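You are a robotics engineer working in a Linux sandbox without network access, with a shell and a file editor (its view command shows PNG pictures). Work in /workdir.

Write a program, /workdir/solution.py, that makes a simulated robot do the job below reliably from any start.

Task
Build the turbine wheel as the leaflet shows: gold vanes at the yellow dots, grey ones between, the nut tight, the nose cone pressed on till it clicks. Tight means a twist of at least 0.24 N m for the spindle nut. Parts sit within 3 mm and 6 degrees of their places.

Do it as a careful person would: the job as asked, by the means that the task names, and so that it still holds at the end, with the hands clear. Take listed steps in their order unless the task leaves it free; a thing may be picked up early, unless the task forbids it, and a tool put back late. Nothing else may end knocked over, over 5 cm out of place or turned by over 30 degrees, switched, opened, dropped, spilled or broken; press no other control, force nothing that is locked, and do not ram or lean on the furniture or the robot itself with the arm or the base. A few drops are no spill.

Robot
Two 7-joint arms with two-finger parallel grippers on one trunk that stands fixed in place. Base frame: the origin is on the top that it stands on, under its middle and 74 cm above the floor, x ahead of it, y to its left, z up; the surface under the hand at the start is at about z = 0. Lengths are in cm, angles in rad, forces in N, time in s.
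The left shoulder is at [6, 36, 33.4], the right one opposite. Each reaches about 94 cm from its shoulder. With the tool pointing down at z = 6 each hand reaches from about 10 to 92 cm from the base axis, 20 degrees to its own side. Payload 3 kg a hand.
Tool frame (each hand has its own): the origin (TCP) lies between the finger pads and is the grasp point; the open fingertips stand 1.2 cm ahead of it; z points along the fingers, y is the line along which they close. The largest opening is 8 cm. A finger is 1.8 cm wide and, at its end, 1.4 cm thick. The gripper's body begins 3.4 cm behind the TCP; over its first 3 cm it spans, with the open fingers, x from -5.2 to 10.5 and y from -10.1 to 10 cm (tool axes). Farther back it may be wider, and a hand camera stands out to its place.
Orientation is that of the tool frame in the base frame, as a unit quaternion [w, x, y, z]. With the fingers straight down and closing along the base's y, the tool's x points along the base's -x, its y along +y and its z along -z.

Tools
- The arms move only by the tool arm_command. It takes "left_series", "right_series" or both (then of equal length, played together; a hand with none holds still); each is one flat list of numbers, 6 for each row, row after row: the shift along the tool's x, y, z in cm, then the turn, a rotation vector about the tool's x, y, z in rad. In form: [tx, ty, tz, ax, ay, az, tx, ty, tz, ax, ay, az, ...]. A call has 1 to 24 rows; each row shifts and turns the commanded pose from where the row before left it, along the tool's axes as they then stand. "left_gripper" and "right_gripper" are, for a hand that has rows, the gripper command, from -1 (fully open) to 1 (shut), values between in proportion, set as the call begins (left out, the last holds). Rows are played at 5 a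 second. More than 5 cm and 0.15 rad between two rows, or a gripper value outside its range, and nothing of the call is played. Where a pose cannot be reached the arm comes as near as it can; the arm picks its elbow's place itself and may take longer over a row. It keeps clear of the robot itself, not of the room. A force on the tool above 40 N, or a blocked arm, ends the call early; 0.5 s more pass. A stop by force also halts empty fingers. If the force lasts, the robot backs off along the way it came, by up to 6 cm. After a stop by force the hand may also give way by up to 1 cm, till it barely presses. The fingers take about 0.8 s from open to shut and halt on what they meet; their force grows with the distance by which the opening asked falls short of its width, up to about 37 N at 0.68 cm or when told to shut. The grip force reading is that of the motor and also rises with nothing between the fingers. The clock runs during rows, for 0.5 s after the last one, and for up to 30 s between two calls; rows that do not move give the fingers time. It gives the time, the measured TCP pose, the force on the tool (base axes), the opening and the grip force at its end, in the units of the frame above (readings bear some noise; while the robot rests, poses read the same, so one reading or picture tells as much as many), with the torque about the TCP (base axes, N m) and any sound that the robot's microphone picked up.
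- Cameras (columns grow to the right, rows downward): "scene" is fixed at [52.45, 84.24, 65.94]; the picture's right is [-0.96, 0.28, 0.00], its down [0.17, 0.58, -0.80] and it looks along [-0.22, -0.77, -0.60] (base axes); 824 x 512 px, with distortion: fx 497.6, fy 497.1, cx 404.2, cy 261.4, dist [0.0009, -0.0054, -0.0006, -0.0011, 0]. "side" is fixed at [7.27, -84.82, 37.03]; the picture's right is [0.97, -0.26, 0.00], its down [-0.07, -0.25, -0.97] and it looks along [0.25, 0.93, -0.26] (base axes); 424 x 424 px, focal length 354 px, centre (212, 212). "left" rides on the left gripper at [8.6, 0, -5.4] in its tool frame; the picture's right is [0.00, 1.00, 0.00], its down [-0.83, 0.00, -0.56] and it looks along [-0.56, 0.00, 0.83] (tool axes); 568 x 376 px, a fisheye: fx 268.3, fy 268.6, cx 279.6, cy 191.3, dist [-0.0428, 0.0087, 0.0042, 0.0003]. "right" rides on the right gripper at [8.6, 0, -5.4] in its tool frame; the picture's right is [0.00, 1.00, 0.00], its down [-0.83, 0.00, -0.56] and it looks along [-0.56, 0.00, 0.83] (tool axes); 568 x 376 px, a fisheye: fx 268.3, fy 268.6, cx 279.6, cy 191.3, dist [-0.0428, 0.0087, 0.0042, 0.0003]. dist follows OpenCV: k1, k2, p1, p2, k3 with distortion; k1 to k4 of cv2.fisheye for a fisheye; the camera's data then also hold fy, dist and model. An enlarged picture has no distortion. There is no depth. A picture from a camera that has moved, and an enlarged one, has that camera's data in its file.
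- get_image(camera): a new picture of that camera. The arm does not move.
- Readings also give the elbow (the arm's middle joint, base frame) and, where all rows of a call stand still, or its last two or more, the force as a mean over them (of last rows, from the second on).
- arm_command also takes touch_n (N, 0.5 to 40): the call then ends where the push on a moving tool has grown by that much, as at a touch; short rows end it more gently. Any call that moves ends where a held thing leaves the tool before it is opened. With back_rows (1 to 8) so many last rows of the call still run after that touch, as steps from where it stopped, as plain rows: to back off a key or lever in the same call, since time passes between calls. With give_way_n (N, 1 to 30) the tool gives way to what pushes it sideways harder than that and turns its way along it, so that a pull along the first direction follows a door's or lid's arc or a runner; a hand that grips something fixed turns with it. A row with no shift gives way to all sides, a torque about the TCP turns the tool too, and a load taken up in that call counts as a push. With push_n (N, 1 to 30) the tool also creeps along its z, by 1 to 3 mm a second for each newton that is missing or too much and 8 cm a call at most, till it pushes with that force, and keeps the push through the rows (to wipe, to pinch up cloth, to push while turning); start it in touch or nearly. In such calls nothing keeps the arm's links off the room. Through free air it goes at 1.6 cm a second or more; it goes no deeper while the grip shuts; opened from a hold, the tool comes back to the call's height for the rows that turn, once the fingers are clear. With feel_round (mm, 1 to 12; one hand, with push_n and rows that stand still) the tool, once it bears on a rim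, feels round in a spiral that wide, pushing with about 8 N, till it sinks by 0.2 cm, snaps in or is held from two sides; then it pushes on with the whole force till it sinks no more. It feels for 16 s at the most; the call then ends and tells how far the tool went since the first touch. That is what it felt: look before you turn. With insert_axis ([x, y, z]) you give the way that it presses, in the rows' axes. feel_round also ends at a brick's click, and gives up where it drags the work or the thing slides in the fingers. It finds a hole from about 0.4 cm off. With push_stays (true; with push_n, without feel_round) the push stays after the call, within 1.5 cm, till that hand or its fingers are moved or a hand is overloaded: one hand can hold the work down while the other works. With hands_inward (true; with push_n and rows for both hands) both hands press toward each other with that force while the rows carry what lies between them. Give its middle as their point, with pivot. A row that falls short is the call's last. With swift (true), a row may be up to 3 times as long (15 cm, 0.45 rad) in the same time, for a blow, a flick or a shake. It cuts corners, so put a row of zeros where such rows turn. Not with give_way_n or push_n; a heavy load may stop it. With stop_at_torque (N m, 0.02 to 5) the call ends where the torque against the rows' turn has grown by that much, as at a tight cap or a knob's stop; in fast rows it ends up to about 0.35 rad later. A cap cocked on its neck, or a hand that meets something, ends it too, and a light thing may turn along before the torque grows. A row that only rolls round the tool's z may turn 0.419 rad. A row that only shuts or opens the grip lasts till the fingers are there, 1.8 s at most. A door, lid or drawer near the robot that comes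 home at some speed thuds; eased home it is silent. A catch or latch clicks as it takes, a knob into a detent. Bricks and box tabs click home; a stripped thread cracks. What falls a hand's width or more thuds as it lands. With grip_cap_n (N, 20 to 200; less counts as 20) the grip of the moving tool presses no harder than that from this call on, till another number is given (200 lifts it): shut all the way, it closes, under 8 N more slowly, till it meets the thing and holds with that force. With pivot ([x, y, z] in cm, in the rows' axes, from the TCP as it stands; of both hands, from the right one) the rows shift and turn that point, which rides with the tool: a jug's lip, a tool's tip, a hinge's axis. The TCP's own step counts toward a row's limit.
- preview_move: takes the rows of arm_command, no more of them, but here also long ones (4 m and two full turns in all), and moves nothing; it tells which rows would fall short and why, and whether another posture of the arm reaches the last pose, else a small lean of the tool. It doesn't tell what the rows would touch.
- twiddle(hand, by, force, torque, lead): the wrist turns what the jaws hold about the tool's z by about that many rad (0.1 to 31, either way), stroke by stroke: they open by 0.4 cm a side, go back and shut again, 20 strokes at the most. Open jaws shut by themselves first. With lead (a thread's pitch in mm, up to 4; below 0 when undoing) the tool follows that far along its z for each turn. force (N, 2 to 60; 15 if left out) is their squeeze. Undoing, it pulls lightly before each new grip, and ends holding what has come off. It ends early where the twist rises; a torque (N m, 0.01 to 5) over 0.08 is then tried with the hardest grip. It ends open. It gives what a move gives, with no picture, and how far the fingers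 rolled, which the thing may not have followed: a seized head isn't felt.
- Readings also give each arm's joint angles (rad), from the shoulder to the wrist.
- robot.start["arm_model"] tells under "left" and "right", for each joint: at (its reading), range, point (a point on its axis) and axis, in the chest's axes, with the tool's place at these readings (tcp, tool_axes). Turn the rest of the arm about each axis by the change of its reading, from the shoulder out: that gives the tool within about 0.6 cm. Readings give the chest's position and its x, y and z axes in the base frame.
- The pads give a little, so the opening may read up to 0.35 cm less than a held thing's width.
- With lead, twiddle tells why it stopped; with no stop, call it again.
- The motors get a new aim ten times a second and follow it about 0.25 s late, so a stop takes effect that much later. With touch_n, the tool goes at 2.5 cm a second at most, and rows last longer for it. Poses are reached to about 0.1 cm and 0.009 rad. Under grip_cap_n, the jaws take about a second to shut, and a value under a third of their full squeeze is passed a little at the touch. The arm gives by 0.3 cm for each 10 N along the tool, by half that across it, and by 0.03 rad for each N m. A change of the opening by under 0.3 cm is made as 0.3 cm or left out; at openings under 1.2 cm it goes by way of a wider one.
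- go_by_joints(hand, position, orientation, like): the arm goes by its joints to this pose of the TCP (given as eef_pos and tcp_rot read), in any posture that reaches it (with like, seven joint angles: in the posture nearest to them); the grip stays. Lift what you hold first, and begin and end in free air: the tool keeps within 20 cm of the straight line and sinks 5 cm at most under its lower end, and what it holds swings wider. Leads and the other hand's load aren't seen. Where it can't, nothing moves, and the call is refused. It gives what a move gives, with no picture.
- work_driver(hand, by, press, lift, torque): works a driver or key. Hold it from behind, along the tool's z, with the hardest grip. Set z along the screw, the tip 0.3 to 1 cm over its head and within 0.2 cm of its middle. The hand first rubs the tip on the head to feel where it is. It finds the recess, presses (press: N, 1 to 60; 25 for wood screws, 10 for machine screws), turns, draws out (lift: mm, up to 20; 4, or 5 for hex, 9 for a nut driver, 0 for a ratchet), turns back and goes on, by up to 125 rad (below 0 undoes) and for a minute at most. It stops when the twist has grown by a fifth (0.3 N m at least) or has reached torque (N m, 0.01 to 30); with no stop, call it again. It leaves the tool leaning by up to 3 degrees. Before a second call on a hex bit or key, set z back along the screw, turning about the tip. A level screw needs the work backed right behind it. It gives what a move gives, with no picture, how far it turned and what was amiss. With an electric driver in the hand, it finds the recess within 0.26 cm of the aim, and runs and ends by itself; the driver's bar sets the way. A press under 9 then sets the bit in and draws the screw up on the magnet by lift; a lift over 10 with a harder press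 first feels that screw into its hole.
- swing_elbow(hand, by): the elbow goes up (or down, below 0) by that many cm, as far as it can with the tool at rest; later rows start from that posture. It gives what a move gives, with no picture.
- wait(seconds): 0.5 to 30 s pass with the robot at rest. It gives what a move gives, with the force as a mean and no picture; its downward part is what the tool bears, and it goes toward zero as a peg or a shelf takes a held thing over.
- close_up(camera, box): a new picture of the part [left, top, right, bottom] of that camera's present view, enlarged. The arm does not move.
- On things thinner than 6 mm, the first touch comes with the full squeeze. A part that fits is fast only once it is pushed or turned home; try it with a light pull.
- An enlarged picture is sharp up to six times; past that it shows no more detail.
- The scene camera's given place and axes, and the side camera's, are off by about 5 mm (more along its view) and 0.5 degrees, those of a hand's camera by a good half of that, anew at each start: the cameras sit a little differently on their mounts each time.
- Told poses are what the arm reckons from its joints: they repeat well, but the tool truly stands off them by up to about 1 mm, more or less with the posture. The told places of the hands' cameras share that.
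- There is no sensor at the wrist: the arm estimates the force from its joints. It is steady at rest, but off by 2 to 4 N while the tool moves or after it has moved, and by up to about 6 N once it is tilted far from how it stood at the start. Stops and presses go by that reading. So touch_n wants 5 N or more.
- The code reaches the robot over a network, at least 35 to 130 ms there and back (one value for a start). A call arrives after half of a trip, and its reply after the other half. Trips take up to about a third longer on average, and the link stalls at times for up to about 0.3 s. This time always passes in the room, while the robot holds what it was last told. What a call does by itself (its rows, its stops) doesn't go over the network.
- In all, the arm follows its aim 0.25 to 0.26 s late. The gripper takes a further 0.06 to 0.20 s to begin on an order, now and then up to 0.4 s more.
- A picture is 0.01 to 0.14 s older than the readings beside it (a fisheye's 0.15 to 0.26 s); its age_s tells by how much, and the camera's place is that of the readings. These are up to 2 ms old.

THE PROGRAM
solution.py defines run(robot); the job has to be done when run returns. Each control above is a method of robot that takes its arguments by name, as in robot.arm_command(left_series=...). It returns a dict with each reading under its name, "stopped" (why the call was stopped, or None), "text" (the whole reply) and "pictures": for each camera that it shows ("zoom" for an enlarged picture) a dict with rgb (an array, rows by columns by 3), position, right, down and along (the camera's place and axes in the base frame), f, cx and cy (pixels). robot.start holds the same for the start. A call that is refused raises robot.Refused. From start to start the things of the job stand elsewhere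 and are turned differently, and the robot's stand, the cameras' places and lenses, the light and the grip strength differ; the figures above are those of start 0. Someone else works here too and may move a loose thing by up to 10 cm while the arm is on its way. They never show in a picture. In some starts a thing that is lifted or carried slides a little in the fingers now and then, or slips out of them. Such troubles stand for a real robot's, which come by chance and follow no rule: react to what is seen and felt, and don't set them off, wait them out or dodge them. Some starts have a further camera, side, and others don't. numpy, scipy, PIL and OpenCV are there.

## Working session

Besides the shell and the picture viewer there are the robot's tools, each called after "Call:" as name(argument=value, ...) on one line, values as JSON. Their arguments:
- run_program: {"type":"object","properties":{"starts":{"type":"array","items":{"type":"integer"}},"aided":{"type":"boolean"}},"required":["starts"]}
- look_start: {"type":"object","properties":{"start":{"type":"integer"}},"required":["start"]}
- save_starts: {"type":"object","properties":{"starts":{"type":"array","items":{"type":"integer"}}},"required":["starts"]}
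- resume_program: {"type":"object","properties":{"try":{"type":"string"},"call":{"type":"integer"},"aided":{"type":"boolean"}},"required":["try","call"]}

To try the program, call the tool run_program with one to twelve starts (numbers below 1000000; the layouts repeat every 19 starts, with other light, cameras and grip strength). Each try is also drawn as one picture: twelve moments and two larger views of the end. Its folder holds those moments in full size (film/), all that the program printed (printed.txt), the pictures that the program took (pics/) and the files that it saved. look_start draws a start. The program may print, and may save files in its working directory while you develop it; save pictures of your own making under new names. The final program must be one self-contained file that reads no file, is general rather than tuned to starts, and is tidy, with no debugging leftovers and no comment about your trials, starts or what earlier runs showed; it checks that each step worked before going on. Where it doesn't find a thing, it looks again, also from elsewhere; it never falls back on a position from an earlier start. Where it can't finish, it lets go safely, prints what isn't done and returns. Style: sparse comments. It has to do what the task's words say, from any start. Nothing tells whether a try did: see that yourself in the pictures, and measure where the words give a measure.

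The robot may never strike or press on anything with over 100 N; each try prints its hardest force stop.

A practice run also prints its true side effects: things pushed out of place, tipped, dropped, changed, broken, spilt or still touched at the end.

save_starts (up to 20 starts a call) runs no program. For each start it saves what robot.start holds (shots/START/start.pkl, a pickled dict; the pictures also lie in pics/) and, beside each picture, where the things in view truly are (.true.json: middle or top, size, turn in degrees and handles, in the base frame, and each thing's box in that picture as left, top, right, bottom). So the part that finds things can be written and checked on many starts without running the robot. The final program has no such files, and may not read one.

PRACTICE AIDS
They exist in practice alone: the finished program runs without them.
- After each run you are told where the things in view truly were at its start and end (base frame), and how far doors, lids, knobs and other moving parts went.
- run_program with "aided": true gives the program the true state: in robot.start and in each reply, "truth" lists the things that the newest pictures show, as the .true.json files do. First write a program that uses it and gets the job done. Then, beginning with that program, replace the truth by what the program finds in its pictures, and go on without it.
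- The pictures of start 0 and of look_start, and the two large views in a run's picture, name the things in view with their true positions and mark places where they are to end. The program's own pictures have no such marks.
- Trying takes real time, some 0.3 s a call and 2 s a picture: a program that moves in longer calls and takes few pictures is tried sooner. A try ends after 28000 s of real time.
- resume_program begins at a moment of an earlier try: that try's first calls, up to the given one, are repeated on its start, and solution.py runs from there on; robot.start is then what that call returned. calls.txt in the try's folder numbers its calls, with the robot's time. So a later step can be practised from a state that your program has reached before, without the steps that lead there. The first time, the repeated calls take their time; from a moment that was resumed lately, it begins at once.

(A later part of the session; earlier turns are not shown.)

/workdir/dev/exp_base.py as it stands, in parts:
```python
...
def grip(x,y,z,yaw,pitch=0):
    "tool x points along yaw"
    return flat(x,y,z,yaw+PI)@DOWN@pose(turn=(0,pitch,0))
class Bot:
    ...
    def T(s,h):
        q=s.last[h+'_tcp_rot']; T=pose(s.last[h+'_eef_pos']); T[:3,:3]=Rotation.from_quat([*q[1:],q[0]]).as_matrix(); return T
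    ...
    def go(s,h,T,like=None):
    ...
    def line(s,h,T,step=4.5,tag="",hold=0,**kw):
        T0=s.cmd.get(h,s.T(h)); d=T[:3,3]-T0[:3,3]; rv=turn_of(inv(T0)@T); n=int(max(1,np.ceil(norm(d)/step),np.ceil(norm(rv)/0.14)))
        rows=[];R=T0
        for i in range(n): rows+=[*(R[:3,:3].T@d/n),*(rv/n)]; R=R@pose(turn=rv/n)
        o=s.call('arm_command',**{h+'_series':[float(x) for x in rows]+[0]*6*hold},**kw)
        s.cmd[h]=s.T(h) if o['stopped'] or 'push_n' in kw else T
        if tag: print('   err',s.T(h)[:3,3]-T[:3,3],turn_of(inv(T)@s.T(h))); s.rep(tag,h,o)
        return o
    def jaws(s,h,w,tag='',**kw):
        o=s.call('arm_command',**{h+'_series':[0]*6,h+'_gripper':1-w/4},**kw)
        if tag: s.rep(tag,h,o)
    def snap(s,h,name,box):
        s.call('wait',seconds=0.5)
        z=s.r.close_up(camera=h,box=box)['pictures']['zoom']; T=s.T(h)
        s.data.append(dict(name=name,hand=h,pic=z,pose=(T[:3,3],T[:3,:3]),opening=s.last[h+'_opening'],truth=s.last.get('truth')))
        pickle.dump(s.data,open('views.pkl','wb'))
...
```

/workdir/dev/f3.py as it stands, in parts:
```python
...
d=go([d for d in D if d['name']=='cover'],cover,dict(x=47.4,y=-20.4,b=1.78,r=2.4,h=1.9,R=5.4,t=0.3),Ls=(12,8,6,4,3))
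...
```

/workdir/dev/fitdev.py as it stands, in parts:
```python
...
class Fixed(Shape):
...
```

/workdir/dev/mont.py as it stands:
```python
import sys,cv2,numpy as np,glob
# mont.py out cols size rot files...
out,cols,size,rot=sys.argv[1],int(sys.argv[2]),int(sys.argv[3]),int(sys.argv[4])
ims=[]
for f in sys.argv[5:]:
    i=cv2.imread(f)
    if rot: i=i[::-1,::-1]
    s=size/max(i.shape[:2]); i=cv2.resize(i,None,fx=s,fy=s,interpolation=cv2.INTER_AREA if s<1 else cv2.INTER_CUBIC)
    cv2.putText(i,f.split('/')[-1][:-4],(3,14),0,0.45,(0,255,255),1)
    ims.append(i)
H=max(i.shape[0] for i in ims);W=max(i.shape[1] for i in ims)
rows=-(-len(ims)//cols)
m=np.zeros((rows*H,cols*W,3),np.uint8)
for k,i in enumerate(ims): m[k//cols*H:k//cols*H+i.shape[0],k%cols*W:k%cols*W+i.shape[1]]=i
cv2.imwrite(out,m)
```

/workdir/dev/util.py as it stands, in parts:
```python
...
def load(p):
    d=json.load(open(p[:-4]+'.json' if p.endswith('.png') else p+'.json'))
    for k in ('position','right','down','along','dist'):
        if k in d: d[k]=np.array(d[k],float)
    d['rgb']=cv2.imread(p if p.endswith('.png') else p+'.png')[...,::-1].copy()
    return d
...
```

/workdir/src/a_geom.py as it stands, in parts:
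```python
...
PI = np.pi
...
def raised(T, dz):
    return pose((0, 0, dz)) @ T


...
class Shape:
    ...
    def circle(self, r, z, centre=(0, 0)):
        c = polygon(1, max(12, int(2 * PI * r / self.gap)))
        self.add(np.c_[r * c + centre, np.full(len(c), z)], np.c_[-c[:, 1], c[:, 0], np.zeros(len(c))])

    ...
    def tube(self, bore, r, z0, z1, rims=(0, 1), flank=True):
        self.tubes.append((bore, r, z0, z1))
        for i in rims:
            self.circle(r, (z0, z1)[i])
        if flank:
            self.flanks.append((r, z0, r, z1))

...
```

Call:
resume_program(try="runs/016_start0", call=136, aided=true)

```text
start 0: the program ran to its end; ended at 521 s after 205 calls; force stops 0; side effects: tw nut is still touched; picture: runs/019_start0/film.png
truly, at the start (base frame, cm): brass sleeve middle [45.7, 44.4, 0.8], turned -49.0 degrees; turbine disc middle [47.7, 18.6, 2.1], turned 90.0 degrees; gold turbine vane middle [23.7, 4.4, 1.1], turned 67.0 degrees; grey turbine vane middle [24.1, 18.2, 1.1], turned 117.0 degrees; gold turbine vane middle [30.2, 15.6, 1.1], turned 81.0 degrees; grey turbine vane middle [36.1, 14.3, 1.1], turned 101.0 degrees; gold turbine vane middle [35.0, 28.6, 1.1], turned 54.0 degrees; grey turbine vane middle [11.5, 15.5, 1.1], turned 126.0 degrees; gold turbine vane middle [18.1, -10.5, 1.1], turned -117.0 degrees; grey turbine vane middle [25.9, -5.8, 1.1], turned -109.0 degrees; gold turbine vane middle [47.4, -5.1, 1.1], turned -127.0 degrees; grey turbine vane middle [33.4, -13.5, 1.1], turned -56.0 degrees; gold turbine vane middle [30.4, -24.6, 1.1], turned -128.0 degrees; grey turbine vane middle [37.2, -29.1, 1.1], turned -86.0 degrees; cover plate middle [47.4, -20.4, 1.0], turned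 -8.0 degrees; thick washer middle [13.0, -18.9, 0.5], turned -145.0 degrees
truly, at the end (base frame, cm): turbine disc middle [37.5, 0.0, 7.6], turned 88.0 degrees; gold turbine vane middle [23.7, 4.4, 1.1], turned 67.0 degrees; grey turbine vane middle [24.1, 18.2, 1.1], turned 117.0 degrees; gold turbine vane middle [30.2, 15.6, 1.1], turned 81.0 degrees; grey turbine vane middle [36.1, 14.3, 1.1], turned 101.0 degrees; gold turbine vane middle [37.7, 6.8, 6.9], turned 88.0 degrees; grey turbine vane middle [11.5, 15.5, 1.1], turned 126.0 degrees; gold turbine vane middle [18.1, -10.5, 1.1], turned -117.0 degrees; grey turbine vane middle [25.9, -5.8, 1.1], turned -109.0 degrees; gold turbine vane middle [47.4, -5.1, 1.1], turned -127.0 degrees; grey turbine vane middle [33.4, -13.5, 1.1], turned -56.0 degrees; gold turbine vane middle [30.4, -24.6, 1.1], turned -128.0 degrees; grey turbine vane middle [37.2, -29.1, 1.1], turned -86.0 degrees; cover plate middle [37.5, -0.1, 9.0], turned -10.0 degrees; thick washer middle [37.5, 0.0, 10.4], turned -126.0 degrees; spindle nut middle [37.5, 0.0, 11.6], turned 50.0 degrees
free + [0.11 0.11 0.17 0.06 0.12 0.04 0.01 0.17 0.13 0.2  0.1  0.08 0.09 0.01 0.02 0.12]
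free - [ 0.19  0.2   0.11  0.11  0.13 -0.01  0.06  0.2   0.15 -0.02  0.08  0.04  0.1   0.09  0.21  0.12]
shut [37.49 -0.   12.39] F [0.2, 0.5, 1.7] M [0.07, 0.07, 0.17] op 3.54 36.8 {'stopped': None, 'time': 364.4}
undo 53.6 [-0.3, -0.22, -0.15] [90.0, 90.0, -8.0, -124.0, 61.0, 2]
undo 62.7 [-0.24, -0.24, -0.03] [90.0, 90.0, -8.0, -124.0, 70.0, 2]
undo 71.4 [-0.02, 0.05, -0.03] [90.0, 90.0, -8.0, -124.0, 79.0, 2]
undo 79.8 [0.17, 0.18, -0.03] [90.0, 90.0, -8.0, -124.0, 87.0, 2]
undo 88.5 [0.05, 0.19, -0.02] [90.0, 90.0, -8.0, -124.0, 96.0, 2]
undo 97.1 [0.04, 0.1, 0.04] [90.0, 90.0, -8.0, -124.0, 104.0, 2]
undo 105.8 [0.13, 0.24, 0.19] [90.0, 90.0, -8.0, -124.0, 113.0, 2]
undo 114.2 [0.2, 0.01, 0.08] [90.0, 90.0, -8.0, -124.0, 122.0, 2]
do 106.0 [0.13, 0.08, 0.04] [90.0, 90.0, -8.0, -124.0, 113.0, 2]
do 97.5 [0.0, 0.05, 0.23] [90.0, 90.0, -8.0, -124.0, 105.0, 2]
do 89.0 [0.07, 0.21, -0.05] [90.0, 90.0, -8.0, -124.0, 97.0, 2]
do 80.2 [0.13, 0.15, 0.09] [90.0, 90.0, -8.0, -124.0, 88.0, 2]
do 71.5 [0.06, 0.05, 0.2] [90.0, 90.0, -8.0, -124.0, 79.0, 2]
do 63.3 [0.24, 0.23, 0.2] [90.0, 90.0, -8.0, -124.0, 71.0, 2]
do 55.1 [0.34, 0.38, 0.21] [90.0, 90.0, -8.0, -124.0, 63.0, 2]
do 46.5 [0.39, 0.39, 0.27] [89.0, 89.0, -9.0, -125.0, 58.0, 2]
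do 37.4 [0.38, 0.42, 0.3] [89.0, 89.0, -9.0, -125.0, 56.0, 2]
do 29.4 [0.35, 0.51, 0.57] [89.0, 89.0, -9.0, -125.0, 55.0, 2]
do 20.4 [0.49, 0.39, 0.16] [89.0, 89.0, -9.0, -126.0, 54.0, 2]
do 12.2 [0.32, 0.32, 0.61] [89.0, 89.0, -9.0, -126.0, 54.0, 2]
0.05 0.25 0.16 0.01 True [89.0, 89.0, -9.0, -126.0, 54.0, 2]
0.05 0.3 0.04 -0.3 True [89.0, 89.0, -9.0, -126.0, 54.0, 2]
0.05 0.35 0.14 -0.07 True [89.0, 89.0, -9.0, -126.0, 54.0, 2]
0.05 0.45 0.13 -0.05 True [88.0, 88.0, -10.0, -126.0, 53.0, 2]
0.15 0.25 0.04 -0.27 True [89.0, 89.0, -9.0, -126.0, 55.0, 2]
0.15 0.3 0.04 0.13 True [89.0, 89.0, -9.0, -126.0, 56.0, 2]
0.15 0.35 0.07 -0.12 True [89.0, 89.0, -9.0, -126.0, 55.0, 2]
0.15 0.45 1.19 0.42 False [88.0, 88.0, -10.0, -127.0, 54.0, 2]
0.4 0.25 0.11 0.07 True [88.0, 88.0, -10.0, -127.0, 65.0, 2]
0.4 0.3 0.45 0.15 True [88.0, 88.0, -10.0, -127.0, 50.0, 2]
0.4 0.35 0.34 -0.15 True [88.0, 88.0, -10.0, -126.0, 50.0, 2]
0.4 0.45 0.23 0.02 True [88.0, 88.0, -10.0, -126.0, 50.0, 2]
```

```bash
cd /workdir; cat runs/019_start0/printed.txt | cut -c1-220
```

```text
free + [0.11 0.11 0.17 0.06 0.12 0.04 0.01 0.17 0.13 0.2  0.1  0.08 0.09 0.01 0.02 0.12]
free - [ 0.19  0.2   0.11  0.11  0.13 -0.01  0.06  0.2   0.15 -0.02  0.08  0.04  0.1   0.09  0.21  0.12]
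shut [37.49 -0.   12.39] F [0.2, 0.5, 1.7] M [0.07, 0.07, 0.17] op 3.54 36.8 {'stopped': None, 'time': 364.4}
undo 53.6 [-0.3, -0.22, -0.15] [90.0, 90.0, -8.0, -124.0, 61.0, 2]
undo 62.7 [-0.24, -0.24, -0.03] [90.0, 90.0, -8.0, -124.0, 70.0, 2]
undo 71.4 [-0.02, 0.05, -0.03] [90.0, 90.0, -8.0, -124.0, 79.0, 2]
undo 79.8 [0.17, 0.18, -0.03] [90.0, 90.0, -8.0, -124.0, 87.0, 2]
undo 88.5 [0.05, 0.19, -0.02] [90.0, 90.0, -8.0, -124.0, 96.0, 2]
undo 97.1 [0.04, 0.1, 0.04] [90.0, 90.0, -8.0, -124.0, 104.0, 2]
undo 105.8 [0.13, 0.24, 0.19] [90.0, 90.0, -8.0, -124.0, 113.0, 2]
undo 114.2 [0.2, 0.01, 0.08] [90.0, 90.0, -8.0, -124.0, 122.0, 2]
do 106.0 [0.13, 0.08, 0.04] [90.0, 90.0, -8.0, -124.0, 113.0, 2]
do 97.5 [0.0, 0.05, 0.23] [90.0, 90.0, -8.0, -124.0, 105.0, 2]
do 89.0 [0.07, 0.21, -0.05] [90.0, 90.0, -8.0, -124.0, 97.0, 2]
do 80.2 [0.13, 0.15, 0.09] [90.0, 90.0, -8.0, -124.0, 88.0, 2]
do 71.5 [0.06, 0.05, 0.2] [90.0, 90.0, -8.0, -124.0, 79.0, 2]
do 63.3 [0.24, 0.23, 0.2] [90.0, 90.0, -8.0, -124.0, 71.0, 2]
do 55.1 [0.34, 0.38, 0.21] [90.0, 90.0, -8.0, -124.0, 63.0, 2]
do 46.5 [0.39, 0.39, 0.27] [89.0, 89.0, -9.0, -125.0, 58.0, 2]
do 37.4 [0.38, 0.42, 0.3] [89.0, 89.0, -9.0, -125.0, 56.0, 2]
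do 29.4 [0.35, 0.51, 0.57] [89.0, 89.0, -9.0, -125.0, 55.0, 2]
do 20.4 [0.49, 0.39, 0.16] [89.0, 89.0, -9.0, -126.0, 54.0, 2]
do 12.2 [0.32, 0.32, 0.61] [89.0, 89.0, -9.0, -126.0, 54.0, 2]
0.05 0.25 0.16 0.01 True [89.0, 89.0, -9.0, -126.0, 54.0, 2]
0.05 0.3 0.04 -0.3 True [89.0, 89.0, -9.0, -126.0, 54.0, 2]
0.05 0.35 0.14 -0.07 True [89.0, 89.0, -9.0, -126.0, 54.0, 2]
0.05 0.45 0.13 -0.05 True [88.0, 88.0, -10.0, -126.0, 53.0, 2]
0.15 0.25 0.04 -0.27 True [89.0, 89.0, -9.0, -126.0, 55.0, 2]
0.15 0.3 0.04 0.13 True [89.0, 89.0, -9.0, -126.0, 56.0, 2]
0.15 0.35 0.07 -0.12 True [89.0, 89.0, -9.0, -126.0, 55.0, 2]
0.15 0.45 1.19 0.42 False [88.0, 88.0, -10.0, -127.0, 54.0, 2]
0.4 0.25 0.11 0.07 True [88.0, 88.0, -10.0, -127.0, 65.0, 2]
0.4 0.3 0.45 0.15 True [88.0, 88.0, -10.0, -127.0, 50.0, 2]
0.4 0.35 0.34 -0.15 True [88.0, 88.0, -10.0, -126.0, 50.0, 2]
0.4 0.45 0.23 0.02 True [88.0, 88.0, -10.0, -126.0, 50.0, 2]
```

```bash
cd /workdir; cat src/a_geom.py src/c_arm.py dev/exp_base.py > solution.py; cat >> solution.py <<'E'
def run(robot):
    b=Bot(robot); h='left'; S=(37.5,0.02)
    HAND=[190,215,370,376]
    def tr(): print([(t['name'],t['centre'],t['tilt'],t['foot_top_z'],t['size']) for t in b.last['truth'] if 'cone' in t['name'] or 'nut' in t['name']])
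    b.line(h,raised(b.T(h),8))
    C=(38.95,36.2)
    b.go(h,grip(*C,10,PI)); b.jaws(h,6); b.snap(h,'cone',[200,110,360,270]); tr()
    b.line(h,grip(*C,1.35,PI),2,'down'); b.jaws(h,0,'shut')
    b.line(h,grip(*C,18,PI),tag='up'); b.snap(h,'cone',HAND); tr()
    b.go(h,grip(*S,18,PI/2)); b.snap(h,'cone',[160,100,400,376])
    b.line(h,grip(*S,15.5,PI/2),1,'lower',touch_n=6); b.snap(h,'cone',HAND)
    for z in np.arange(15.2,12.9,-0.15):
        o=b.line(h,grip(*S,z,PI/2),hold=2); print(round(z,2),o['left_eef_pos'],o['left_force'],o['left_opening'],o['stopped'],o['text'].split('chest axes')[-1].split('\n')[2:])
        if o['stopped'] or o['left_force'][2]>32: break
    b.snap(h,'cone',HAND); tr()
    b.jaws(h,6); b.line(h,grip(*S,20,PI/2));b.snap(h,'cone_on',[200,110,360,270]); tr()
E
```

```text
(no output)
```

Call:
resume_program(try="runs/016_start0", call=136, aided=true)

```text
start 0: the program ran to its end; ended at 381 s after 38 calls; force stops 0; side effects: none; picture: runs/020_start0/film.png
truly, at the start (base frame, cm): brass sleeve middle [45.7, 44.4, 0.8], turned -49.0 degrees; turbine disc middle [47.7, 18.6, 2.1], turned 90.0 degrees; gold turbine vane middle [23.7, 4.4, 1.1], turned 67.0 degrees; grey turbine vane middle [24.1, 18.2, 1.1], turned 117.0 degrees; gold turbine vane middle [30.2, 15.6, 1.1], turned 81.0 degrees; grey turbine vane middle [36.1, 14.3, 1.1], turned 101.0 degrees; gold turbine vane middle [35.0, 28.6, 1.1], turned 54.0 degrees; grey turbine vane middle [11.5, 15.5, 1.1], turned 126.0 degrees; gold turbine vane middle [18.1, -10.5, 1.1], turned -117.0 degrees; grey turbine vane middle [25.9, -5.8, 1.1], turned -109.0 degrees; gold turbine vane middle [47.4, -5.1, 1.1], turned -127.0 degrees; grey turbine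 vane middle [33.4, -13.5, 1.1], turned -56.0 degrees; gold turbine vane middle [30.4, -24.6, 1.1], turned -128.0 degrees; grey turbine vane middle [37.2, -29.1, 1.1], turned -86.0 degrees; cover plate middle [47.4, -20.4, 1.0], turned -8.0 degrees; thick washer middle [13.0, -18.9, 0.5], turned -145.0 degrees
truly, at the end (base frame, cm): turbine disc middle [37.5, 0.0, 7.6], turned 89.0 degrees; gold turbine vane middle [23.7, 4.4, 1.1], turned 67.0 degrees; grey turbine vane middle [24.1, 18.2, 1.1], turned 117.0 degrees; gold turbine vane middle [30.2, 15.6, 1.1], turned 81.0 degrees; grey turbine vane middle [36.1, 14.3, 1.1], turned 101.0 degrees; gold turbine vane middle [37.6, 6.8, 6.9], turned 89.0 degrees; grey turbine vane middle [11.5, 15.5, 1.1], turned 126.0 degrees; gold turbine vane middle [18.1, -10.5, 1.1], turned -117.0 degrees; grey turbine vane middle [25.9, -5.8, 1.1], turned -109.0 degrees; gold turbine vane middle [47.4, -5.1, 1.1], turned -127.0 degrees; grey turbine vane middle [33.4, -13.5, 1.1], turned -56.0 degrees; gold turbine vane middle [30.4, -24.6, 1.1], turned -128.0 degrees; grey turbine vane middle [37.2, -29.1, 1.1], turned -86.0 degrees; cover plate middle [37.5, -0.1, 9.0], turned -9.0 degrees; thick washer middle [37.5, 0.0, 10.4], turned -125.0 degrees; spindle nut middle [37.5, 0.0, 11.6], turned 57.0 degrees
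go 2.8 s dq [-0.026  0.001  0.025 -0.001  0.002 -0.    -0.002] err [ 0.01  0.06 -0.02] [-0.002  0.    -0.   ] None
[('spindle nut', [37.5, 0.0, 11.6], 0, [10.9, 12.3], [3.6, 3.6, 1.4])]
   err [-0.01  0.04  0.03] [-0.002  0.002 -0.   ]
down [38.94 36.24  1.38] F [0.0, -1.1, 2.1] M [0.45, 0.03, 0.08] op 6.02 0.0 {'stopped': None, 'time': 345.7}
shut [38.93 36.24  1.39] F [0.3, -1.1, 2.4] M [0.51, 0.05, 0.1] op 3.5 37.1 {'stopped': None, 'time': 346.9}
   err [-0.06  0.03 -0.05] [-0.002  0.    -0.   ]
up [38.89 36.23 17.95] F [0.7, 0.7, -0.7] M [0.2, 0.18, 0.07] op 3.5 37.1 {'stopped': None, 'time': 348.3}
[('spindle nut', [37.5, 0.0, 11.6], 0, [10.9, 12.3], [3.6, 3.6, 1.4])]
go 2.9 s dq [-0.144 -0.     0.144  0.003 -0.018 -0.004  0.013] err [-0.01  0.04 -0.02] [-0.006  0.003  0.001] None
   err [-0.02 -0.02 -0.02] [-0.006  0.003  0.001]
lower [37.48 -0.   15.48] F [0.1, 0.9, 1.0] M [0.14, 0.05, 0.07] op 3.5 37.1 {'stopped': None, 'time': 355.8}
15.2 [37.47, 0.02, 15.16] [1.1, -0.4, 0.3] 3.5 None []
15.05 [37.45, 0.01, 15.02] [0.2, -0.8, 1.3] 3.5 None []
14.9 [37.47, 0.04, 14.92] [0.1, 0.1, 0.3] 3.5 None []
14.75 [37.46, -0.0, 14.75] [1.5, 0.1, 0.3] 3.5 None []
14.6 [37.48, 0.03, 14.6] [1.7, -0.5, 1.4] 3.5 None []
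14.45 [37.47, -0.01, 14.42] [1.3, 0.4, 1.0] 3.5 None []
14.3 [37.47, 0.0, 14.3] [1.2, -0.4, 0.9] 3.5 None []
14.15 [37.48, 0.02, 14.14] [1.0, -1.2, 0.4] 3.5 None []
14.0 [37.47, -0.0, 14.03] [1.6, -0.6, 0.1] 3.5 None []
13.85 [37.48, 0.01, 13.9] [0.9, 0.2, 3.4] 3.5 None []
13.7 [37.48, -0.0, 13.89] [0.0, 1.4, 6.9] 3.5 None []
13.55 [37.5, -0.0, 13.89] [-0.7, 2.2, 9.4] 3.5 None []
13.4 [37.5, -0.0, 13.88] [-2.4, 3.8, 14.4] 3.5 None []
13.25 [37.51, -0.0, 13.88] [-3.1, 4.5, 16.8] 3.5 None []
13.1 [37.51, -0.03, 13.82] [-4.2, 4.9, 19.6] 3.5 None []
12.95 [37.52, -0.05, 13.75] [-4.0, 4.9, 19.6] 3.5 None []
[('spindle nut', [37.5, 0.0, 11.6], 0, [10.9, 12.3], [3.6, 3.6, 1.4])]
[('spindle nut', [37.5, 0.0, 11.6], 0, [10.9, 12.3], [3.6, 3.6, 1.4])]
```

```bash
cd /workdir; cat runs/020_start0/printed.txt | cut -c1-260;  python3 dev/mont.py dev/m0.png 3 450 1 runs/020_start0/pics/*zoom.png
```

```text
go 2.8 s dq [-0.026  0.001  0.025 -0.001  0.002 -0.    -0.002] err [ 0.01  0.06 -0.02] [-0.002  0.    -0.   ] None
[('spindle nut', [37.5, 0.0, 11.6], 0, [10.9, 12.3], [3.6, 3.6, 1.4])]
   err [-0.01  0.04  0.03] [-0.002  0.002 -0.   ]
down [38.94 36.24  1.38] F [0.0, -1.1, 2.1] M [0.45, 0.03, 0.08] op 6.02 0.0 {'stopped': None, 'time': 345.7}
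shut [38.93 36.24  1.39] F [0.3, -1.1, 2.4] M [0.51, 0.05, 0.1] op 3.5 37.1 {'stopped': None, 'time': 346.9}
   err [-0.06  0.03 -0.05] [-0.002  0.    -0.   ]
up [38.89 36.23 17.95] F [0.7, 0.7, -0.7] M [0.2, 0.18, 0.07] op 3.5 37.1 {'stopped': None, 'time': 348.3}
[('spindle nut', [37.5, 0.0, 11.6], 0, [10.9, 12.3], [3.6, 3.6, 1.4])]
go 2.9 s dq [-0.144 -0.     0.144  0.003 -0.018 -0.004  0.013] err [-0.01  0.04 -0.02] [-0.006  0.003  0.001] None
   err [-0.02 -0.02 -0.02] [-0.006  0.003  0.001]
lower [37.48 -0.   15.48] F [0.1, 0.9, 1.0] M [0.14, 0.05, 0.07] op 3.5 37.1 {'stopped': None, 'time': 355.8}
15.2 [37.47, 0.02, 15.16] [1.1, -0.4, 0.3] 3.5 None []
15.05 [37.45, 0.01, 15.02] [0.2, -0.8, 1.3] 3.5 None []
14.9 [37.47, 0.04, 14.92] [0.1, 0.1, 0.3] 3.5 None []
14.75 [37.46, -0.0, 14.75] [1.5, 0.1, 0.3] 3.5 None []
14.6 [37.48, 0.03, 14.6] [1.7, -0.5, 1.4] 3.5 None []
14.45 [37.47, -0.01, 14.42] [1.3, 0.4, 1.0] 3.5 None []
14.3 [37.47, 0.0, 14.3] [1.2, -0.4, 0.9] 3.5 None []
14.15 [37.48, 0.02, 14.14] [1.0, -1.2, 0.4] 3.5 None []
14.0 [37.47, -0.0, 14.03] [1.6, -0.6, 0.1] 3.5 None []
13.85 [37.48, 0.01, 13.9] [0.9, 0.2, 3.4] 3.5 None []
13.7 [37.48, -0.0, 13.89] [0.0, 1.4, 6.9] 3.5 None []
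13.55 [37.5, -0.0, 13.89] [-0.7, 2.2, 9.4] 3.5 None []
13.4 [37.5, -0.0, 13.88] [-2.4, 3.8, 14.4] 3.5 None []
13.25 [37.51, -0.0, 13.88] [-3.1, 4.5, 16.8] 3.5 None []
13.1 [37.51, -0.03, 13.82] [-4.2, 4.9, 19.6] 3.5 None []
12.95 [37.52, -0.05, 13.75] [-4.0, 4.9, 19.6] 3.5 None []
[('spindle nut', [37.5, 0.0, 11.6], 0, [10.9, 12.3], [3.6, 3.6, 1.4])]
[('spindle nut', [37.5, 0.0, 11.6], 0, [10.9, 12.3], [3.6, 3.6, 1.4])]
```

View /workdir/dev/m0.png

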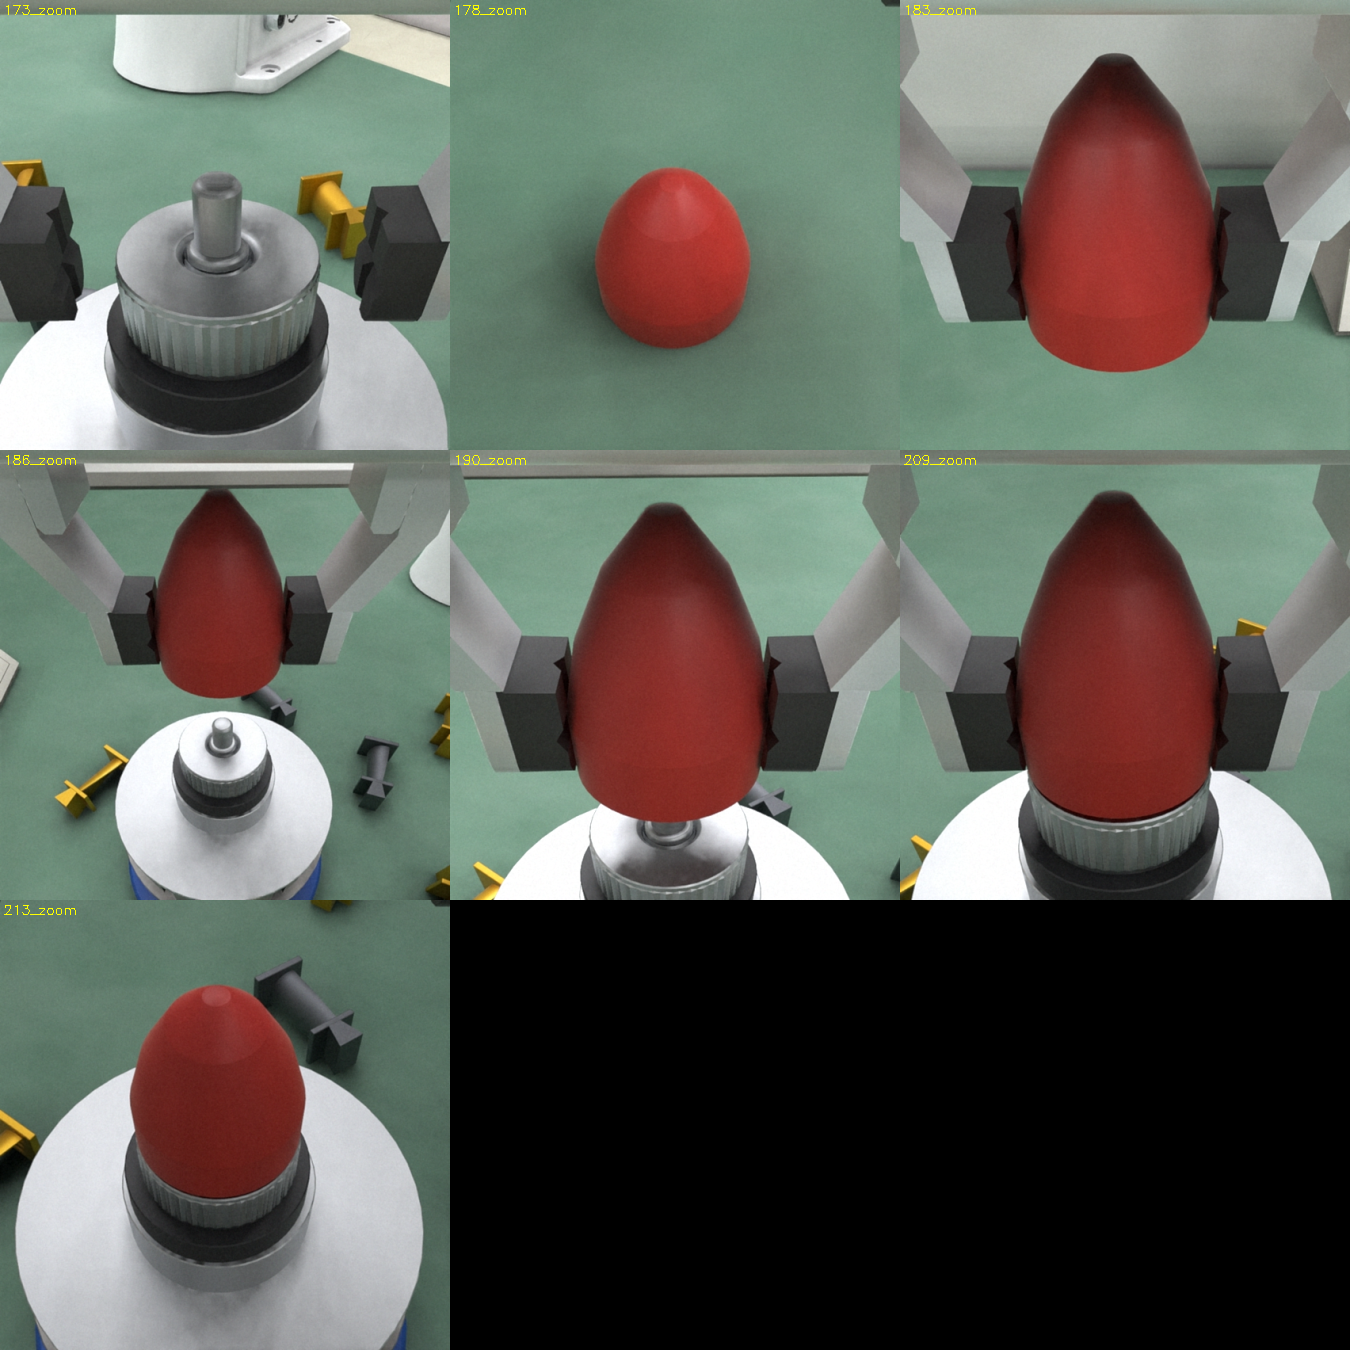

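```bash
cd /workdir; cat runs/020_start0/calls.txt | sed -n 148,160p; cat src/a_geom.py src/c_arm.py dev/exp_base.py > solution.py; cat >> solution.py <<'E'
def run(robot):
    b=Bot(robot); h='left'; S=(37.5,0.02)
    HAND=[190,215,370,376]
    b.cmd[h]=grip(*S,15.5,PI/2)
    def st(z):
        o=b.line(h,grip(*S,z,PI/2),hold=2); print(round(z,2),o['left_eef_pos'],o['left_force'],o['left_opening'],{k:v for k,v in o.items() if not k.startswith(('left','right','chest','text','pictures','truth','time','stops so'))},[l for l in o['text'].split('\n') if not l.startswith(('left','right','chest','time','stops so'))])
        return o
    for z in (14.5,14.1,13.95,13.85,14.2,13.8,13.7,14.2,13.55,14.2,13.4,14.2,13.25,14.2,13.1,12.8,12.5,12.2,11.9):
        o=st(z)
        if o['stopped'] or o['left_force'][2]>30: break
    b.snap(h,'cone',HAND)
    for z in np.arange(13.2,14.8,0.2): st(z)
    b.snap(h,'cone',HAND)
E
```

```text
148 353.4 s wait
149 353.5 s close_up
150 355.8 s arm_command
151 356.9 s wait
152 356.9 s close_up
153 358.2 s arm_command
154 359.3 s arm_command
155 360.5 s arm_command
156 361.7 s arm_command
157 362.9 s arm_command
158 364.1 s arm_command
159 365.2 s arm_command
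160 366.4 s arm_command
```

Call:
resume_program(try="runs/020_start0", call=152, aided=true)

```text
start 0: the program ran to its end; ended at 391 s after 31 calls; force stops 0; side effects: tw nose is still touched; picture: runs/021_start0/film.png
truly, at the start (base frame, cm): brass sleeve middle [45.7, 44.4, 0.8], turned -49.0 degrees; turbine disc middle [47.7, 18.6, 2.1], turned 90.0 degrees; gold turbine vane middle [23.7, 4.4, 1.1], turned 67.0 degrees; grey turbine vane middle [24.1, 18.2, 1.1], turned 117.0 degrees; gold turbine vane middle [30.2, 15.6, 1.1], turned 81.0 degrees; grey turbine vane middle [36.1, 14.3, 1.1], turned 101.0 degrees; gold turbine vane middle [35.0, 28.6, 1.1], turned 54.0 degrees; grey turbine vane middle [11.5, 15.5, 1.1], turned 126.0 degrees; gold turbine vane middle [18.1, -10.5, 1.1], turned -117.0 degrees; grey turbine vane middle [25.9, -5.8, 1.1], turned -109.0 degrees; gold turbine vane middle [47.4, -5.1, 1.1], turned -127.0 degrees; grey turbine vane middle [33.4, -13.5, 1.1], turned -56.0 degrees; gold turbine vane middle [30.4, -24.6, 1.1], turned -128.0 degrees; grey turbine vane middle [37.2, -29.1, 1.1], turned -86.0 degrees; cover plate middle [47.4, -20.4, 1.0], turned -8.0 degrees; thick washer middle [13.0, -18.9, 0.5], turned -145.0 degrees
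truly, at the end (base frame, cm): turbine disc middle [37.5, 0.0, 7.6], turned 89.0 degrees; gold turbine vane middle [23.7, 4.4, 1.1], turned 67.0 degrees; grey turbine vane middle [24.1, 18.2, 1.1], turned 117.0 degrees; gold turbine vane middle [30.2, 15.6, 1.1], turned 81.0 degrees; grey turbine vane middle [36.1, 14.3, 1.1], turned 101.0 degrees; gold turbine vane middle [37.6, 6.8, 6.9], turned 89.0 degrees; grey turbine vane middle [11.5, 15.5, 1.1], turned 126.0 degrees; gold turbine vane middle [18.1, -10.5, 1.1], turned -117.0 degrees; grey turbine vane middle [25.9, -5.8, 1.1], turned -109.0 degrees; gold turbine vane middle [47.4, -5.1, 1.1], turned -127.0 degrees; grey turbine vane middle [33.4, -13.5, 1.1], turned -56.0 degrees; gold turbine vane middle [30.4, -24.6, 1.1], turned -128.0 degrees; grey turbine vane middle [37.2, -29.1, 1.1], turned -86.0 degrees; cover plate middle [37.5, -0.1, 9.0], turned -9.0 degrees; thick washer middle [37.5, 0.0, 10.4], turned -125.0 degrees; spindle nut middle [37.5, 0.0, 11.6], turned 57.0 degrees
14.5 [37.48, 0.01, 14.49] [2.5, 0.7, 1.1] 3.5 {'stopped': None} []
14.1 [37.5, -0.02, 14.11] [0.5, -0.7, 1.0] 3.5 {'stopped': None} []
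13.95 [37.49, 0.0, 13.97] [0.3, 0.1, 0.6] 3.5 {'stopped': None} []
13.85 [37.5, 0.0, 13.93] [0.5, 1.1, 3.6] 3.5 {'stopped': None} []
14.2 [37.47, 0.01, 14.22] [0.6, -1.0, -0.1] 3.5 {'stopped': None} []
13.8 [37.47, -0.02, 13.91] [0.8, 1.5, 2.9] 3.5 {'stopped': None} []
13.7 [37.47, -0.02, 13.91] [-0.3, 2.8, 5.5] 3.5 {'stopped': None} []
14.2 [37.51, -0.0, 14.17] [0.8, -0.7, -1.1] 3.5 {'stopped': None} []
13.55 [37.5, -0.02, 13.88] [-1.4, 2.7, 7.7] 3.5 {'stopped': None} []
14.2 [37.52, -0.01, 14.17] [0.6, 0.9, -0.3] 3.5 {'stopped': None} []
13.4 [37.5, -0.02, 13.87] [-2.6, 2.9, 11.5] 3.5 {'stopped': None} []
14.2 [37.52, 0.0, 14.19] [0.2, -0.2, -0.5] 3.5 {'stopped': None} []
13.25 [37.49, 0.03, 13.75] [-3.7, 3.8, 14.6] 3.5 {'stopped': None, 'heard': 'snap'} ['heard: snap']
14.2 [37.49, 0.03, 13.75] [2.2, -3.4, -7.1] 3.5 {'stopped': None} []
13.1 [37.49, 0.03, 13.75] [-4.6, 4.4, 16.9] 3.5 {'stopped': None} []
12.8 [37.53, -0.02, 13.65] [-4.8, 5.1, 21.2] 3.5 {'stopped': None} []
12.5 [37.53, -0.02, 13.64] [-6.9, 8.1, 28.4] 3.5 {'stopped': None} []
12.2 [37.53, -0.02, 13.64] [-8.9, 10.5, 35.9] 3.5 {'stopped': None} []
13.2 [37.53, -0.02, 13.64] [-2.4, 2.8, 11.3] 3.5 {'stopped': None} []
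13.4 [37.53, -0.02, 13.64] [-0.8, 1.1, 6.2] 3.5 {'stopped': None} []
13.6 [37.53, -0.02, 13.64] [1.0, -0.3, 1.7] 3.5 {'stopped': None} []
13.8 [37.53, -0.02, 13.64] [2.0, -1.3, -4.3] 3.5 {'stopped': None} []
14.0 [37.53, -0.02, 13.64] [3.1, -2.6, -9.3] 3.5 {'stopped': None} []
14.2 [37.53, -0.02, 13.64] [4.6, -4.3, -14.3] 3.5 {'stopped': None} []
14.4 [37.5, -0.05, 14.43] [0.4, -0.7, -0.4] 3.5 {'stopped': None, 'heard': 'pop'} ['heard: pop']
14.6 [37.52, -0.01, 14.6] [1.0, -0.2, -0.6] 3.5 {'stopped': None} []
14.8 [37.51, -0.04, 14.76] [0.0, -1.1, -0.4] 3.5 {'stopped': None} []
```

```bash
cd /workdir; cat runs/021_start0/printed.txt | cut -c1-260
```

```text
14.5 [37.48, 0.01, 14.49] [2.5, 0.7, 1.1] 3.5 {'stopped': None} []
14.1 [37.5, -0.02, 14.11] [0.5, -0.7, 1.0] 3.5 {'stopped': None} []
13.95 [37.49, 0.0, 13.97] [0.3, 0.1, 0.6] 3.5 {'stopped': None} []
13.85 [37.5, 0.0, 13.93] [0.5, 1.1, 3.6] 3.5 {'stopped': None} []
14.2 [37.47, 0.01, 14.22] [0.6, -1.0, -0.1] 3.5 {'stopped': None} []
13.8 [37.47, -0.02, 13.91] [0.8, 1.5, 2.9] 3.5 {'stopped': None} []
13.7 [37.47, -0.02, 13.91] [-0.3, 2.8, 5.5] 3.5 {'stopped': None} []
14.2 [37.51, -0.0, 14.17] [0.8, -0.7, -1.1] 3.5 {'stopped': None} []
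13.55 [37.5, -0.02, 13.88] [-1.4, 2.7, 7.7] 3.5 {'stopped': None} []
14.2 [37.52, -0.01, 14.17] [0.6, 0.9, -0.3] 3.5 {'stopped': None} []
13.4 [37.5, -0.02, 13.87] [-2.6, 2.9, 11.5] 3.5 {'stopped': None} []
14.2 [37.52, 0.0, 14.19] [0.2, -0.2, -0.5] 3.5 {'stopped': None} []
13.25 [37.49, 0.03, 13.75] [-3.7, 3.8, 14.6] 3.5 {'stopped': None, 'heard': 'snap'} ['heard: snap']
14.2 [37.49, 0.03, 13.75] [2.2, -3.4, -7.1] 3.5 {'stopped': None} []
13.1 [37.49, 0.03, 13.75] [-4.6, 4.4, 16.9] 3.5 {'stopped': None} []
12.8 [37.53, -0.02, 13.65] [-4.8, 5.1, 21.2] 3.5 {'stopped': None} []
12.5 [37.53, -0.02, 13.64] [-6.9, 8.1, 28.4] 3.5 {'stopped': None} []
12.2 [37.53, -0.02, 13.64] [-8.9, 10.5, 35.9] 3.5 {'stopped': None} []
13.2 [37.53, -0.02, 13.64] [-2.4, 2.8, 11.3] 3.5 {'stopped': None} []
13.4 [37.53, -0.02, 13.64] [-0.8, 1.1, 6.2] 3.5 {'stopped': None} []
13.6 [37.53, -0.02, 13.64] [1.0, -0.3, 1.7] 3.5 {'stopped': None} []
13.8 [37.53, -0.02, 13.64] [2.0, -1.3, -4.3] 3.5 {'stopped': None} []
14.0 [37.53, -0.02, 13.64] [3.1, -2.6, -9.3] 3.5 {'stopped': None} []
14.2 [37.53, -0.02, 13.64] [4.6, -4.3, -14.3] 3.5 {'stopped': None} []
14.4 [37.5, -0.05, 14.43] [0.4, -0.7, -0.4] 3.5 {'stopped': None, 'heard': 'pop'} ['heard: pop']
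14.6 [37.52, -0.01, 14.6] [1.0, -0.2, -0.6] 3.5 {'stopped': None} []
14.8 [37.51, -0.04, 14.76] [0.0, -1.1, -0.4] 3.5 {'stopped': None} []
```

```bash
cd /workdir; cat > dev/f5.py <<'E'
__name__='x'
exec(open('/workdir/dev/f2.py').read())
D=sum([pickle.load(open(f'/workdir/runs/{r}_start0/views.pkl','rb')) for r in ('014','015','020')],[])
print([(i,d['name'],np.round(d['pose'][0],1)) for i,d in enumerate(D)])
@cached
def ring(x):
    s=Fixed(6); s.tube(x['b'],x['r'],0,x['h']); s.circle(x['b2'],x['h']); return s
a=go([D[0]],ring,dict(x=13,y=-18.9,b=0.65,b2=0.72,r=2.2,h=0.9),Ls=(15,10,8,6,4,3),fix=('b',))
b=go([d for d in D if d['name']=='washer_on'],ring,dict(x=37.5,y=0,z=10.05,b=0.65,b2=0.72,r=2.2,h=0.9),Ls=(15,10,8,6,4,3),fix=('b','r'))
N=[d for d in D if d['name']=='nut']
c=go(N[:1],ring,dict(x=27.65,y=-33.2,b=0.62,b2=0.7,r=1.8,h=1.4),Ls=(15,10,8,6,4,3),fix=('b',))
cv2.imwrite('/workdir/dev/a.png',np.hstack([a[0],b[0],c[0]]))
E
python3 dev/f5.py; python3 dev/f1.py | tail -1; python3 dev/f3.py | grep -v median
```

```text
[(0, 'washer', array([ 13. , -18.9,   7. ])), (1, 'washer', array([ 19. , -10.8,  18. ])), (2, 'washer', array([37.5,  0. , 18. ])), (3, 'washer', array([37.5,  0. , 15.5])), (4, 'washer', array([37.5,  0. , 11.4])), (5, 'washer_on', array([37.5,  0. , 18. ])), (6, 'nut', array([ 27.6, -33.2,   8.1])), (7, 'nut', array([ 27.6, -33.2,  18. ])), (8, 'nut', array([37.5,  0. , 18. ])), (9, 'nut', array([37.5, -0. , 15.6])), (10, 'nut', array([37.5,  0. , 13.3])), (11, 'cone', array([39. , 36.2, 10. ])), (12, 'cone', array([38.9, 36.2, 18. ])), (13, 'cone', array([37.5,  0.1, 18. ])), (14, 'cone', array([37.5, -0. , 15.5])), (15, 'cone', array([37.5, -0. , 13.6])), (16, 'cone_on', array([37.5,  0.1, 20. ]))]
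median res per view [0.248]
{'x': (13.07, 0.043), 'y': (-18.915, 0.05), 'b': (0.65, 0.0), 'b2': (0.737, 0.005), 'r': (2.219, 0.009), 'h': (0.859, 0.017)}
median res per view [0.72]
{'x': (37.544, 0.042), 'y': (0.025, 0.046), 'z': (9.891, 0.066), 'b': (0.65, 0.0), 'b2': (0.622, 0.009), 'r': (2.2, 0.0), 'h': (1.056, 0.034)}
median res per view [0.171]
{'x': (27.585, 0.042), 'y': (-33.227, 0.052), 'b': (0.62, 0.0), 'b2': (0.737, 0.005), 'r': (1.78, 0.008), 'h': (1.436, 0.023)}
{'x': (37.509, 0.002), 'y': (0.024, 0.002), 'yaw': (0.005, 0.007), 'R': (6.48, 0.011), 'Rt': (6.493, 0.009), 'H': (1.036, 0.013), 'rb': (1.871, 0.004), 'hb': (3.952, 0.011), 'rh': (1.09, 0.003), 'hh': (9.259, 0.012), 'rt': (0.591, 0.004), 'rp': (0.399, 0.003), 'hp': (13.5, 0.2), 'rs': (5.209, 0.008), 's': (0.168, 0.003), 'zs': (1.524, 0.013), 'as': (3.136, 0.007), 'l0': (-0.126, 0.011), 'l1': (-0.013, 0.03), 'l2': (0.141, 0.035), 'l3': (0.001, 0.001), 'l4': (-0.001, 0.0), 'l5': (0.003, 0.001), 'r0': (0.098, 0.018), 'r1': (-0.037, 0.028), 'r2': (0.493, 0.038), 'r3': (-0.005, 0.001), 'r4': (-0.002, 0.001), 'r5': (-0.003, 0.001)}
{'x': (47.728, 0.017), 'y': (18.675, 0.019), 'yaw': (1.579, 0.001), 'R': (5.586, 0.007), 'zf': (0.3, 0.012), 'rh': (1.69, 0.003), 'zh': (4.149, 0.011), 'ai': (3.198, 0.004), 'ao': (3.961, 0.005), 'zr': (2.564, 0.011), 'rd': (3.61, 0.005), 'd': (0.325, 0.003), 'x1': (4.055, 0.006), 'y1': (0.688, 0.006), 'x2': (5.189, 0.006), 'y2': (0.366, 0.003), 'rm': (5.198, 0.008), 'zc': (2.427, 0.01), 'tx1': (4.135, 0.005), 'ty1': (0.766, 0.006), 'tx2': (5.069, 0.007), 'ty2': (0.503, 0.006), 'trm': (5.112, 0.007), 'zt': (2.561, 0.01)}
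{'x': (34.937, 0.022), 'y': (28.553, 0.023), 'yaw': (0.95, 0.001), 'x0': (-2.721, 0.011), 'w0': (0.636, 0.005), 'x1': (-1.516, 0.01), 'w1': (0.315, 0.008), 'x2': (-1.256, 0.009), 'wp': (1.143, 0.004), 'x3': (2.431, 0.006), 'ws': (1.292, 0.003), 'zb': (0.094, 0.02), 'zr': (2.153, 0.009), 'zp': (2.135, 0.009), 'zs': (2.139, 0.008)}
{'x': (37.226, 0.026), 'y': (-29.051, 0.029), 'yaw': (-1.493, 0.001), 'x0': (-2.731, 0.018), 'w0': (0.635, 0.006), 'x1': (-1.511, 0.016), 'w1': (0.305, 0.01), 'x2': (-1.239, 0.016), 'wp': (1.147, 0.004), 'x3': (2.44, 0.009), 'ws': (1.299, 0.004), 'zb': (0.012, 0.037), 'zr': (2.168, 0.013), 'zp': (2.165, 0.013), 'zs': (2.154, 0.01)}
{'x': (45.667, 0.031), 'y': (44.396, 0.038), 'b': (1.145, 0.004), 'r': (1.882, 0.005), 'h': (1.603, 0.008), 'c': (0.102, 0.007)}
{'x': (47.426, 0.032), 'y': (-20.221, 0.039), 'b': (1.781, 0.007), 'r': (2.41, 0.008), 'h': (1.619, 0.012), 'R': (5.484, 0.01), 't': (0.012, 0.012)}
{'x': (38.951, 0.044), 'y': (36.183, 0.061), 'r0': (1.8, 0.0), 'z1': (1.204, 0.055), 'r2': (1.487, 0.015), 'r3': (0.867, 0.019), 'r4': (0.002, 0.007), 'z4': (4.083, 0.014)}
```

```bash
cd /workdir; python3 - <<'E'
import sys; sys.path.insert(0,'dev')
from util import *
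for f in ('runs/009_start0/pics/089_zoom','runs/014_start0/pics/113_zoom','runs/009_start0/pics/080_zoom'):
    d=load(f); print({k:v for k,v in d.items() if k!='rgb'},d['rgb'].shape)
E
python3 dev/mont.py dev/m0.png 3 640 0 shots/0/pics/000_scene.png shots/5/pics/000_scene.png shots/13/pics/000_scene.png shots/0/pics/000_left.png shots/0/pics/000_right.png shots/0/pics/000_side.png; cat shots/0/pics/000_left.true.json | head -c 1500
```

```text
{'position': array([ 38.68, -20.3 ,  23.3 ]), 'right': array([ 1.0e-04,  1.0e+00, -2.8e-03]), 'down': array([0.8264, 0.0015, 0.5631]), 'along': array([ 0.5631, -0.0024, -0.8264]), 'f': 267.1, 'cx': 282.8, 'cy': 196.4, 'age_s': 0.214} (568, 568, 3)
{'position': array([ 16.23, -10.82,  12.43]), 'right': array([ 9.320e-01, -3.624e-01, -8.000e-04]), 'down': array([-0.2997, -0.7722,  0.5602]), 'along': array([-0.2037, -0.5219, -0.8283]), 'f': 1220.3, 'cx': 281.7, 'cy': 290.3, 'age_s': 0.214} (568, 568, 3)
{'position': array([ 45.11, -30.15,  11.47]), 'right': array([ 2.961e-01, -9.552e-01, -7.000e-04]), 'down': array([-0.6681, -0.2077,  0.7145]), 'along': array([-0.6826, -0.2111, -0.6996]), 'f': 526.5, 'cx': 282.6, 'cy': 315.1, 'age_s': 0.196} (568, 568, 3)
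{"time_s": 0.0, "things": [{"name": "brass sleeve", "centre": [45.7, 44.4, 0.8], "size": [3.8, 3.8, 1.6], "yaw": -49.0, "tilt": 0, "foot_top_z": [0.0, 1.6], "box": [390, 28, 423, 59]}, {"name": "turbine disc", "centre": [47.7, 18.6, 2.1], "size": [11.2, 11.2, 4.1], "yaw": 90.0, "tilt": 0, "foot_top_z": [0.0, 4.1], "box": [187, 8, 272, 86]}, {"name": "gold turbine vane", "centre": [23.7, 4.4, 1.1], "size": [5.5, 2.6, 2.2], "yaw": 67.0, "tilt": 0, "foot_top_z": [0.0, 2.2], "box": [108, -89, 163, -53]}, {"name": "grey turbine vane", "centre": [24.1, 18.2, 1.1], "size": [5.5, 2.6, 2.2], "yaw": 117.0, "tilt": 0, "foot_top_z": [0.0, 2.2], "box": [201, -103, 250, -80]}, {"name": "gold turbine vane", "centre": [30.2, 15.6, 1.1], "size": [5.5, 2.6, 2.2], "yaw": 81.0, "tilt": 0, "foot_top_z": [0.0, 2.2], "box": [179, -74, 232, -44]}, {"name": "grey turbine vane", "centre": [36.1, 14.3, 1.1], "size": [5.5, 2.6, 2.2], "yaw": 101.0, "tilt": 0, "foot_top_z": [0.0, 2.2], "box": [173, -41, 223, -10]}, {"name": "gold turbine vane", "centre": [35.0, 28.6, 1.1], "size": [5.5, 2.6, 2.2], "yaw": 54.0, "tilt": 0, "foot_top_z": [0.0, 2.2], "box": [283, -53, 328, -19]}, {"name": "grey turbine vane", "centre": [11.5, 15.5, 1.1], "size": [5.5, 2.6, 2.2], "yaw": 126.0, "tilt": 0, "foot_top_z": [0.0, 2.2]}, {"name": "gold turbine vane", "centre": [18.1, -10.5, 1.1], "size": [5.5, 2.6, 2.2], "yaw": -117.0, "tilt": 0, "foot_top_z": [0.0, 2.2]}, {"name": "grey turbine vane", "centre": [25.9, -5.8, 1.1], "s
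```

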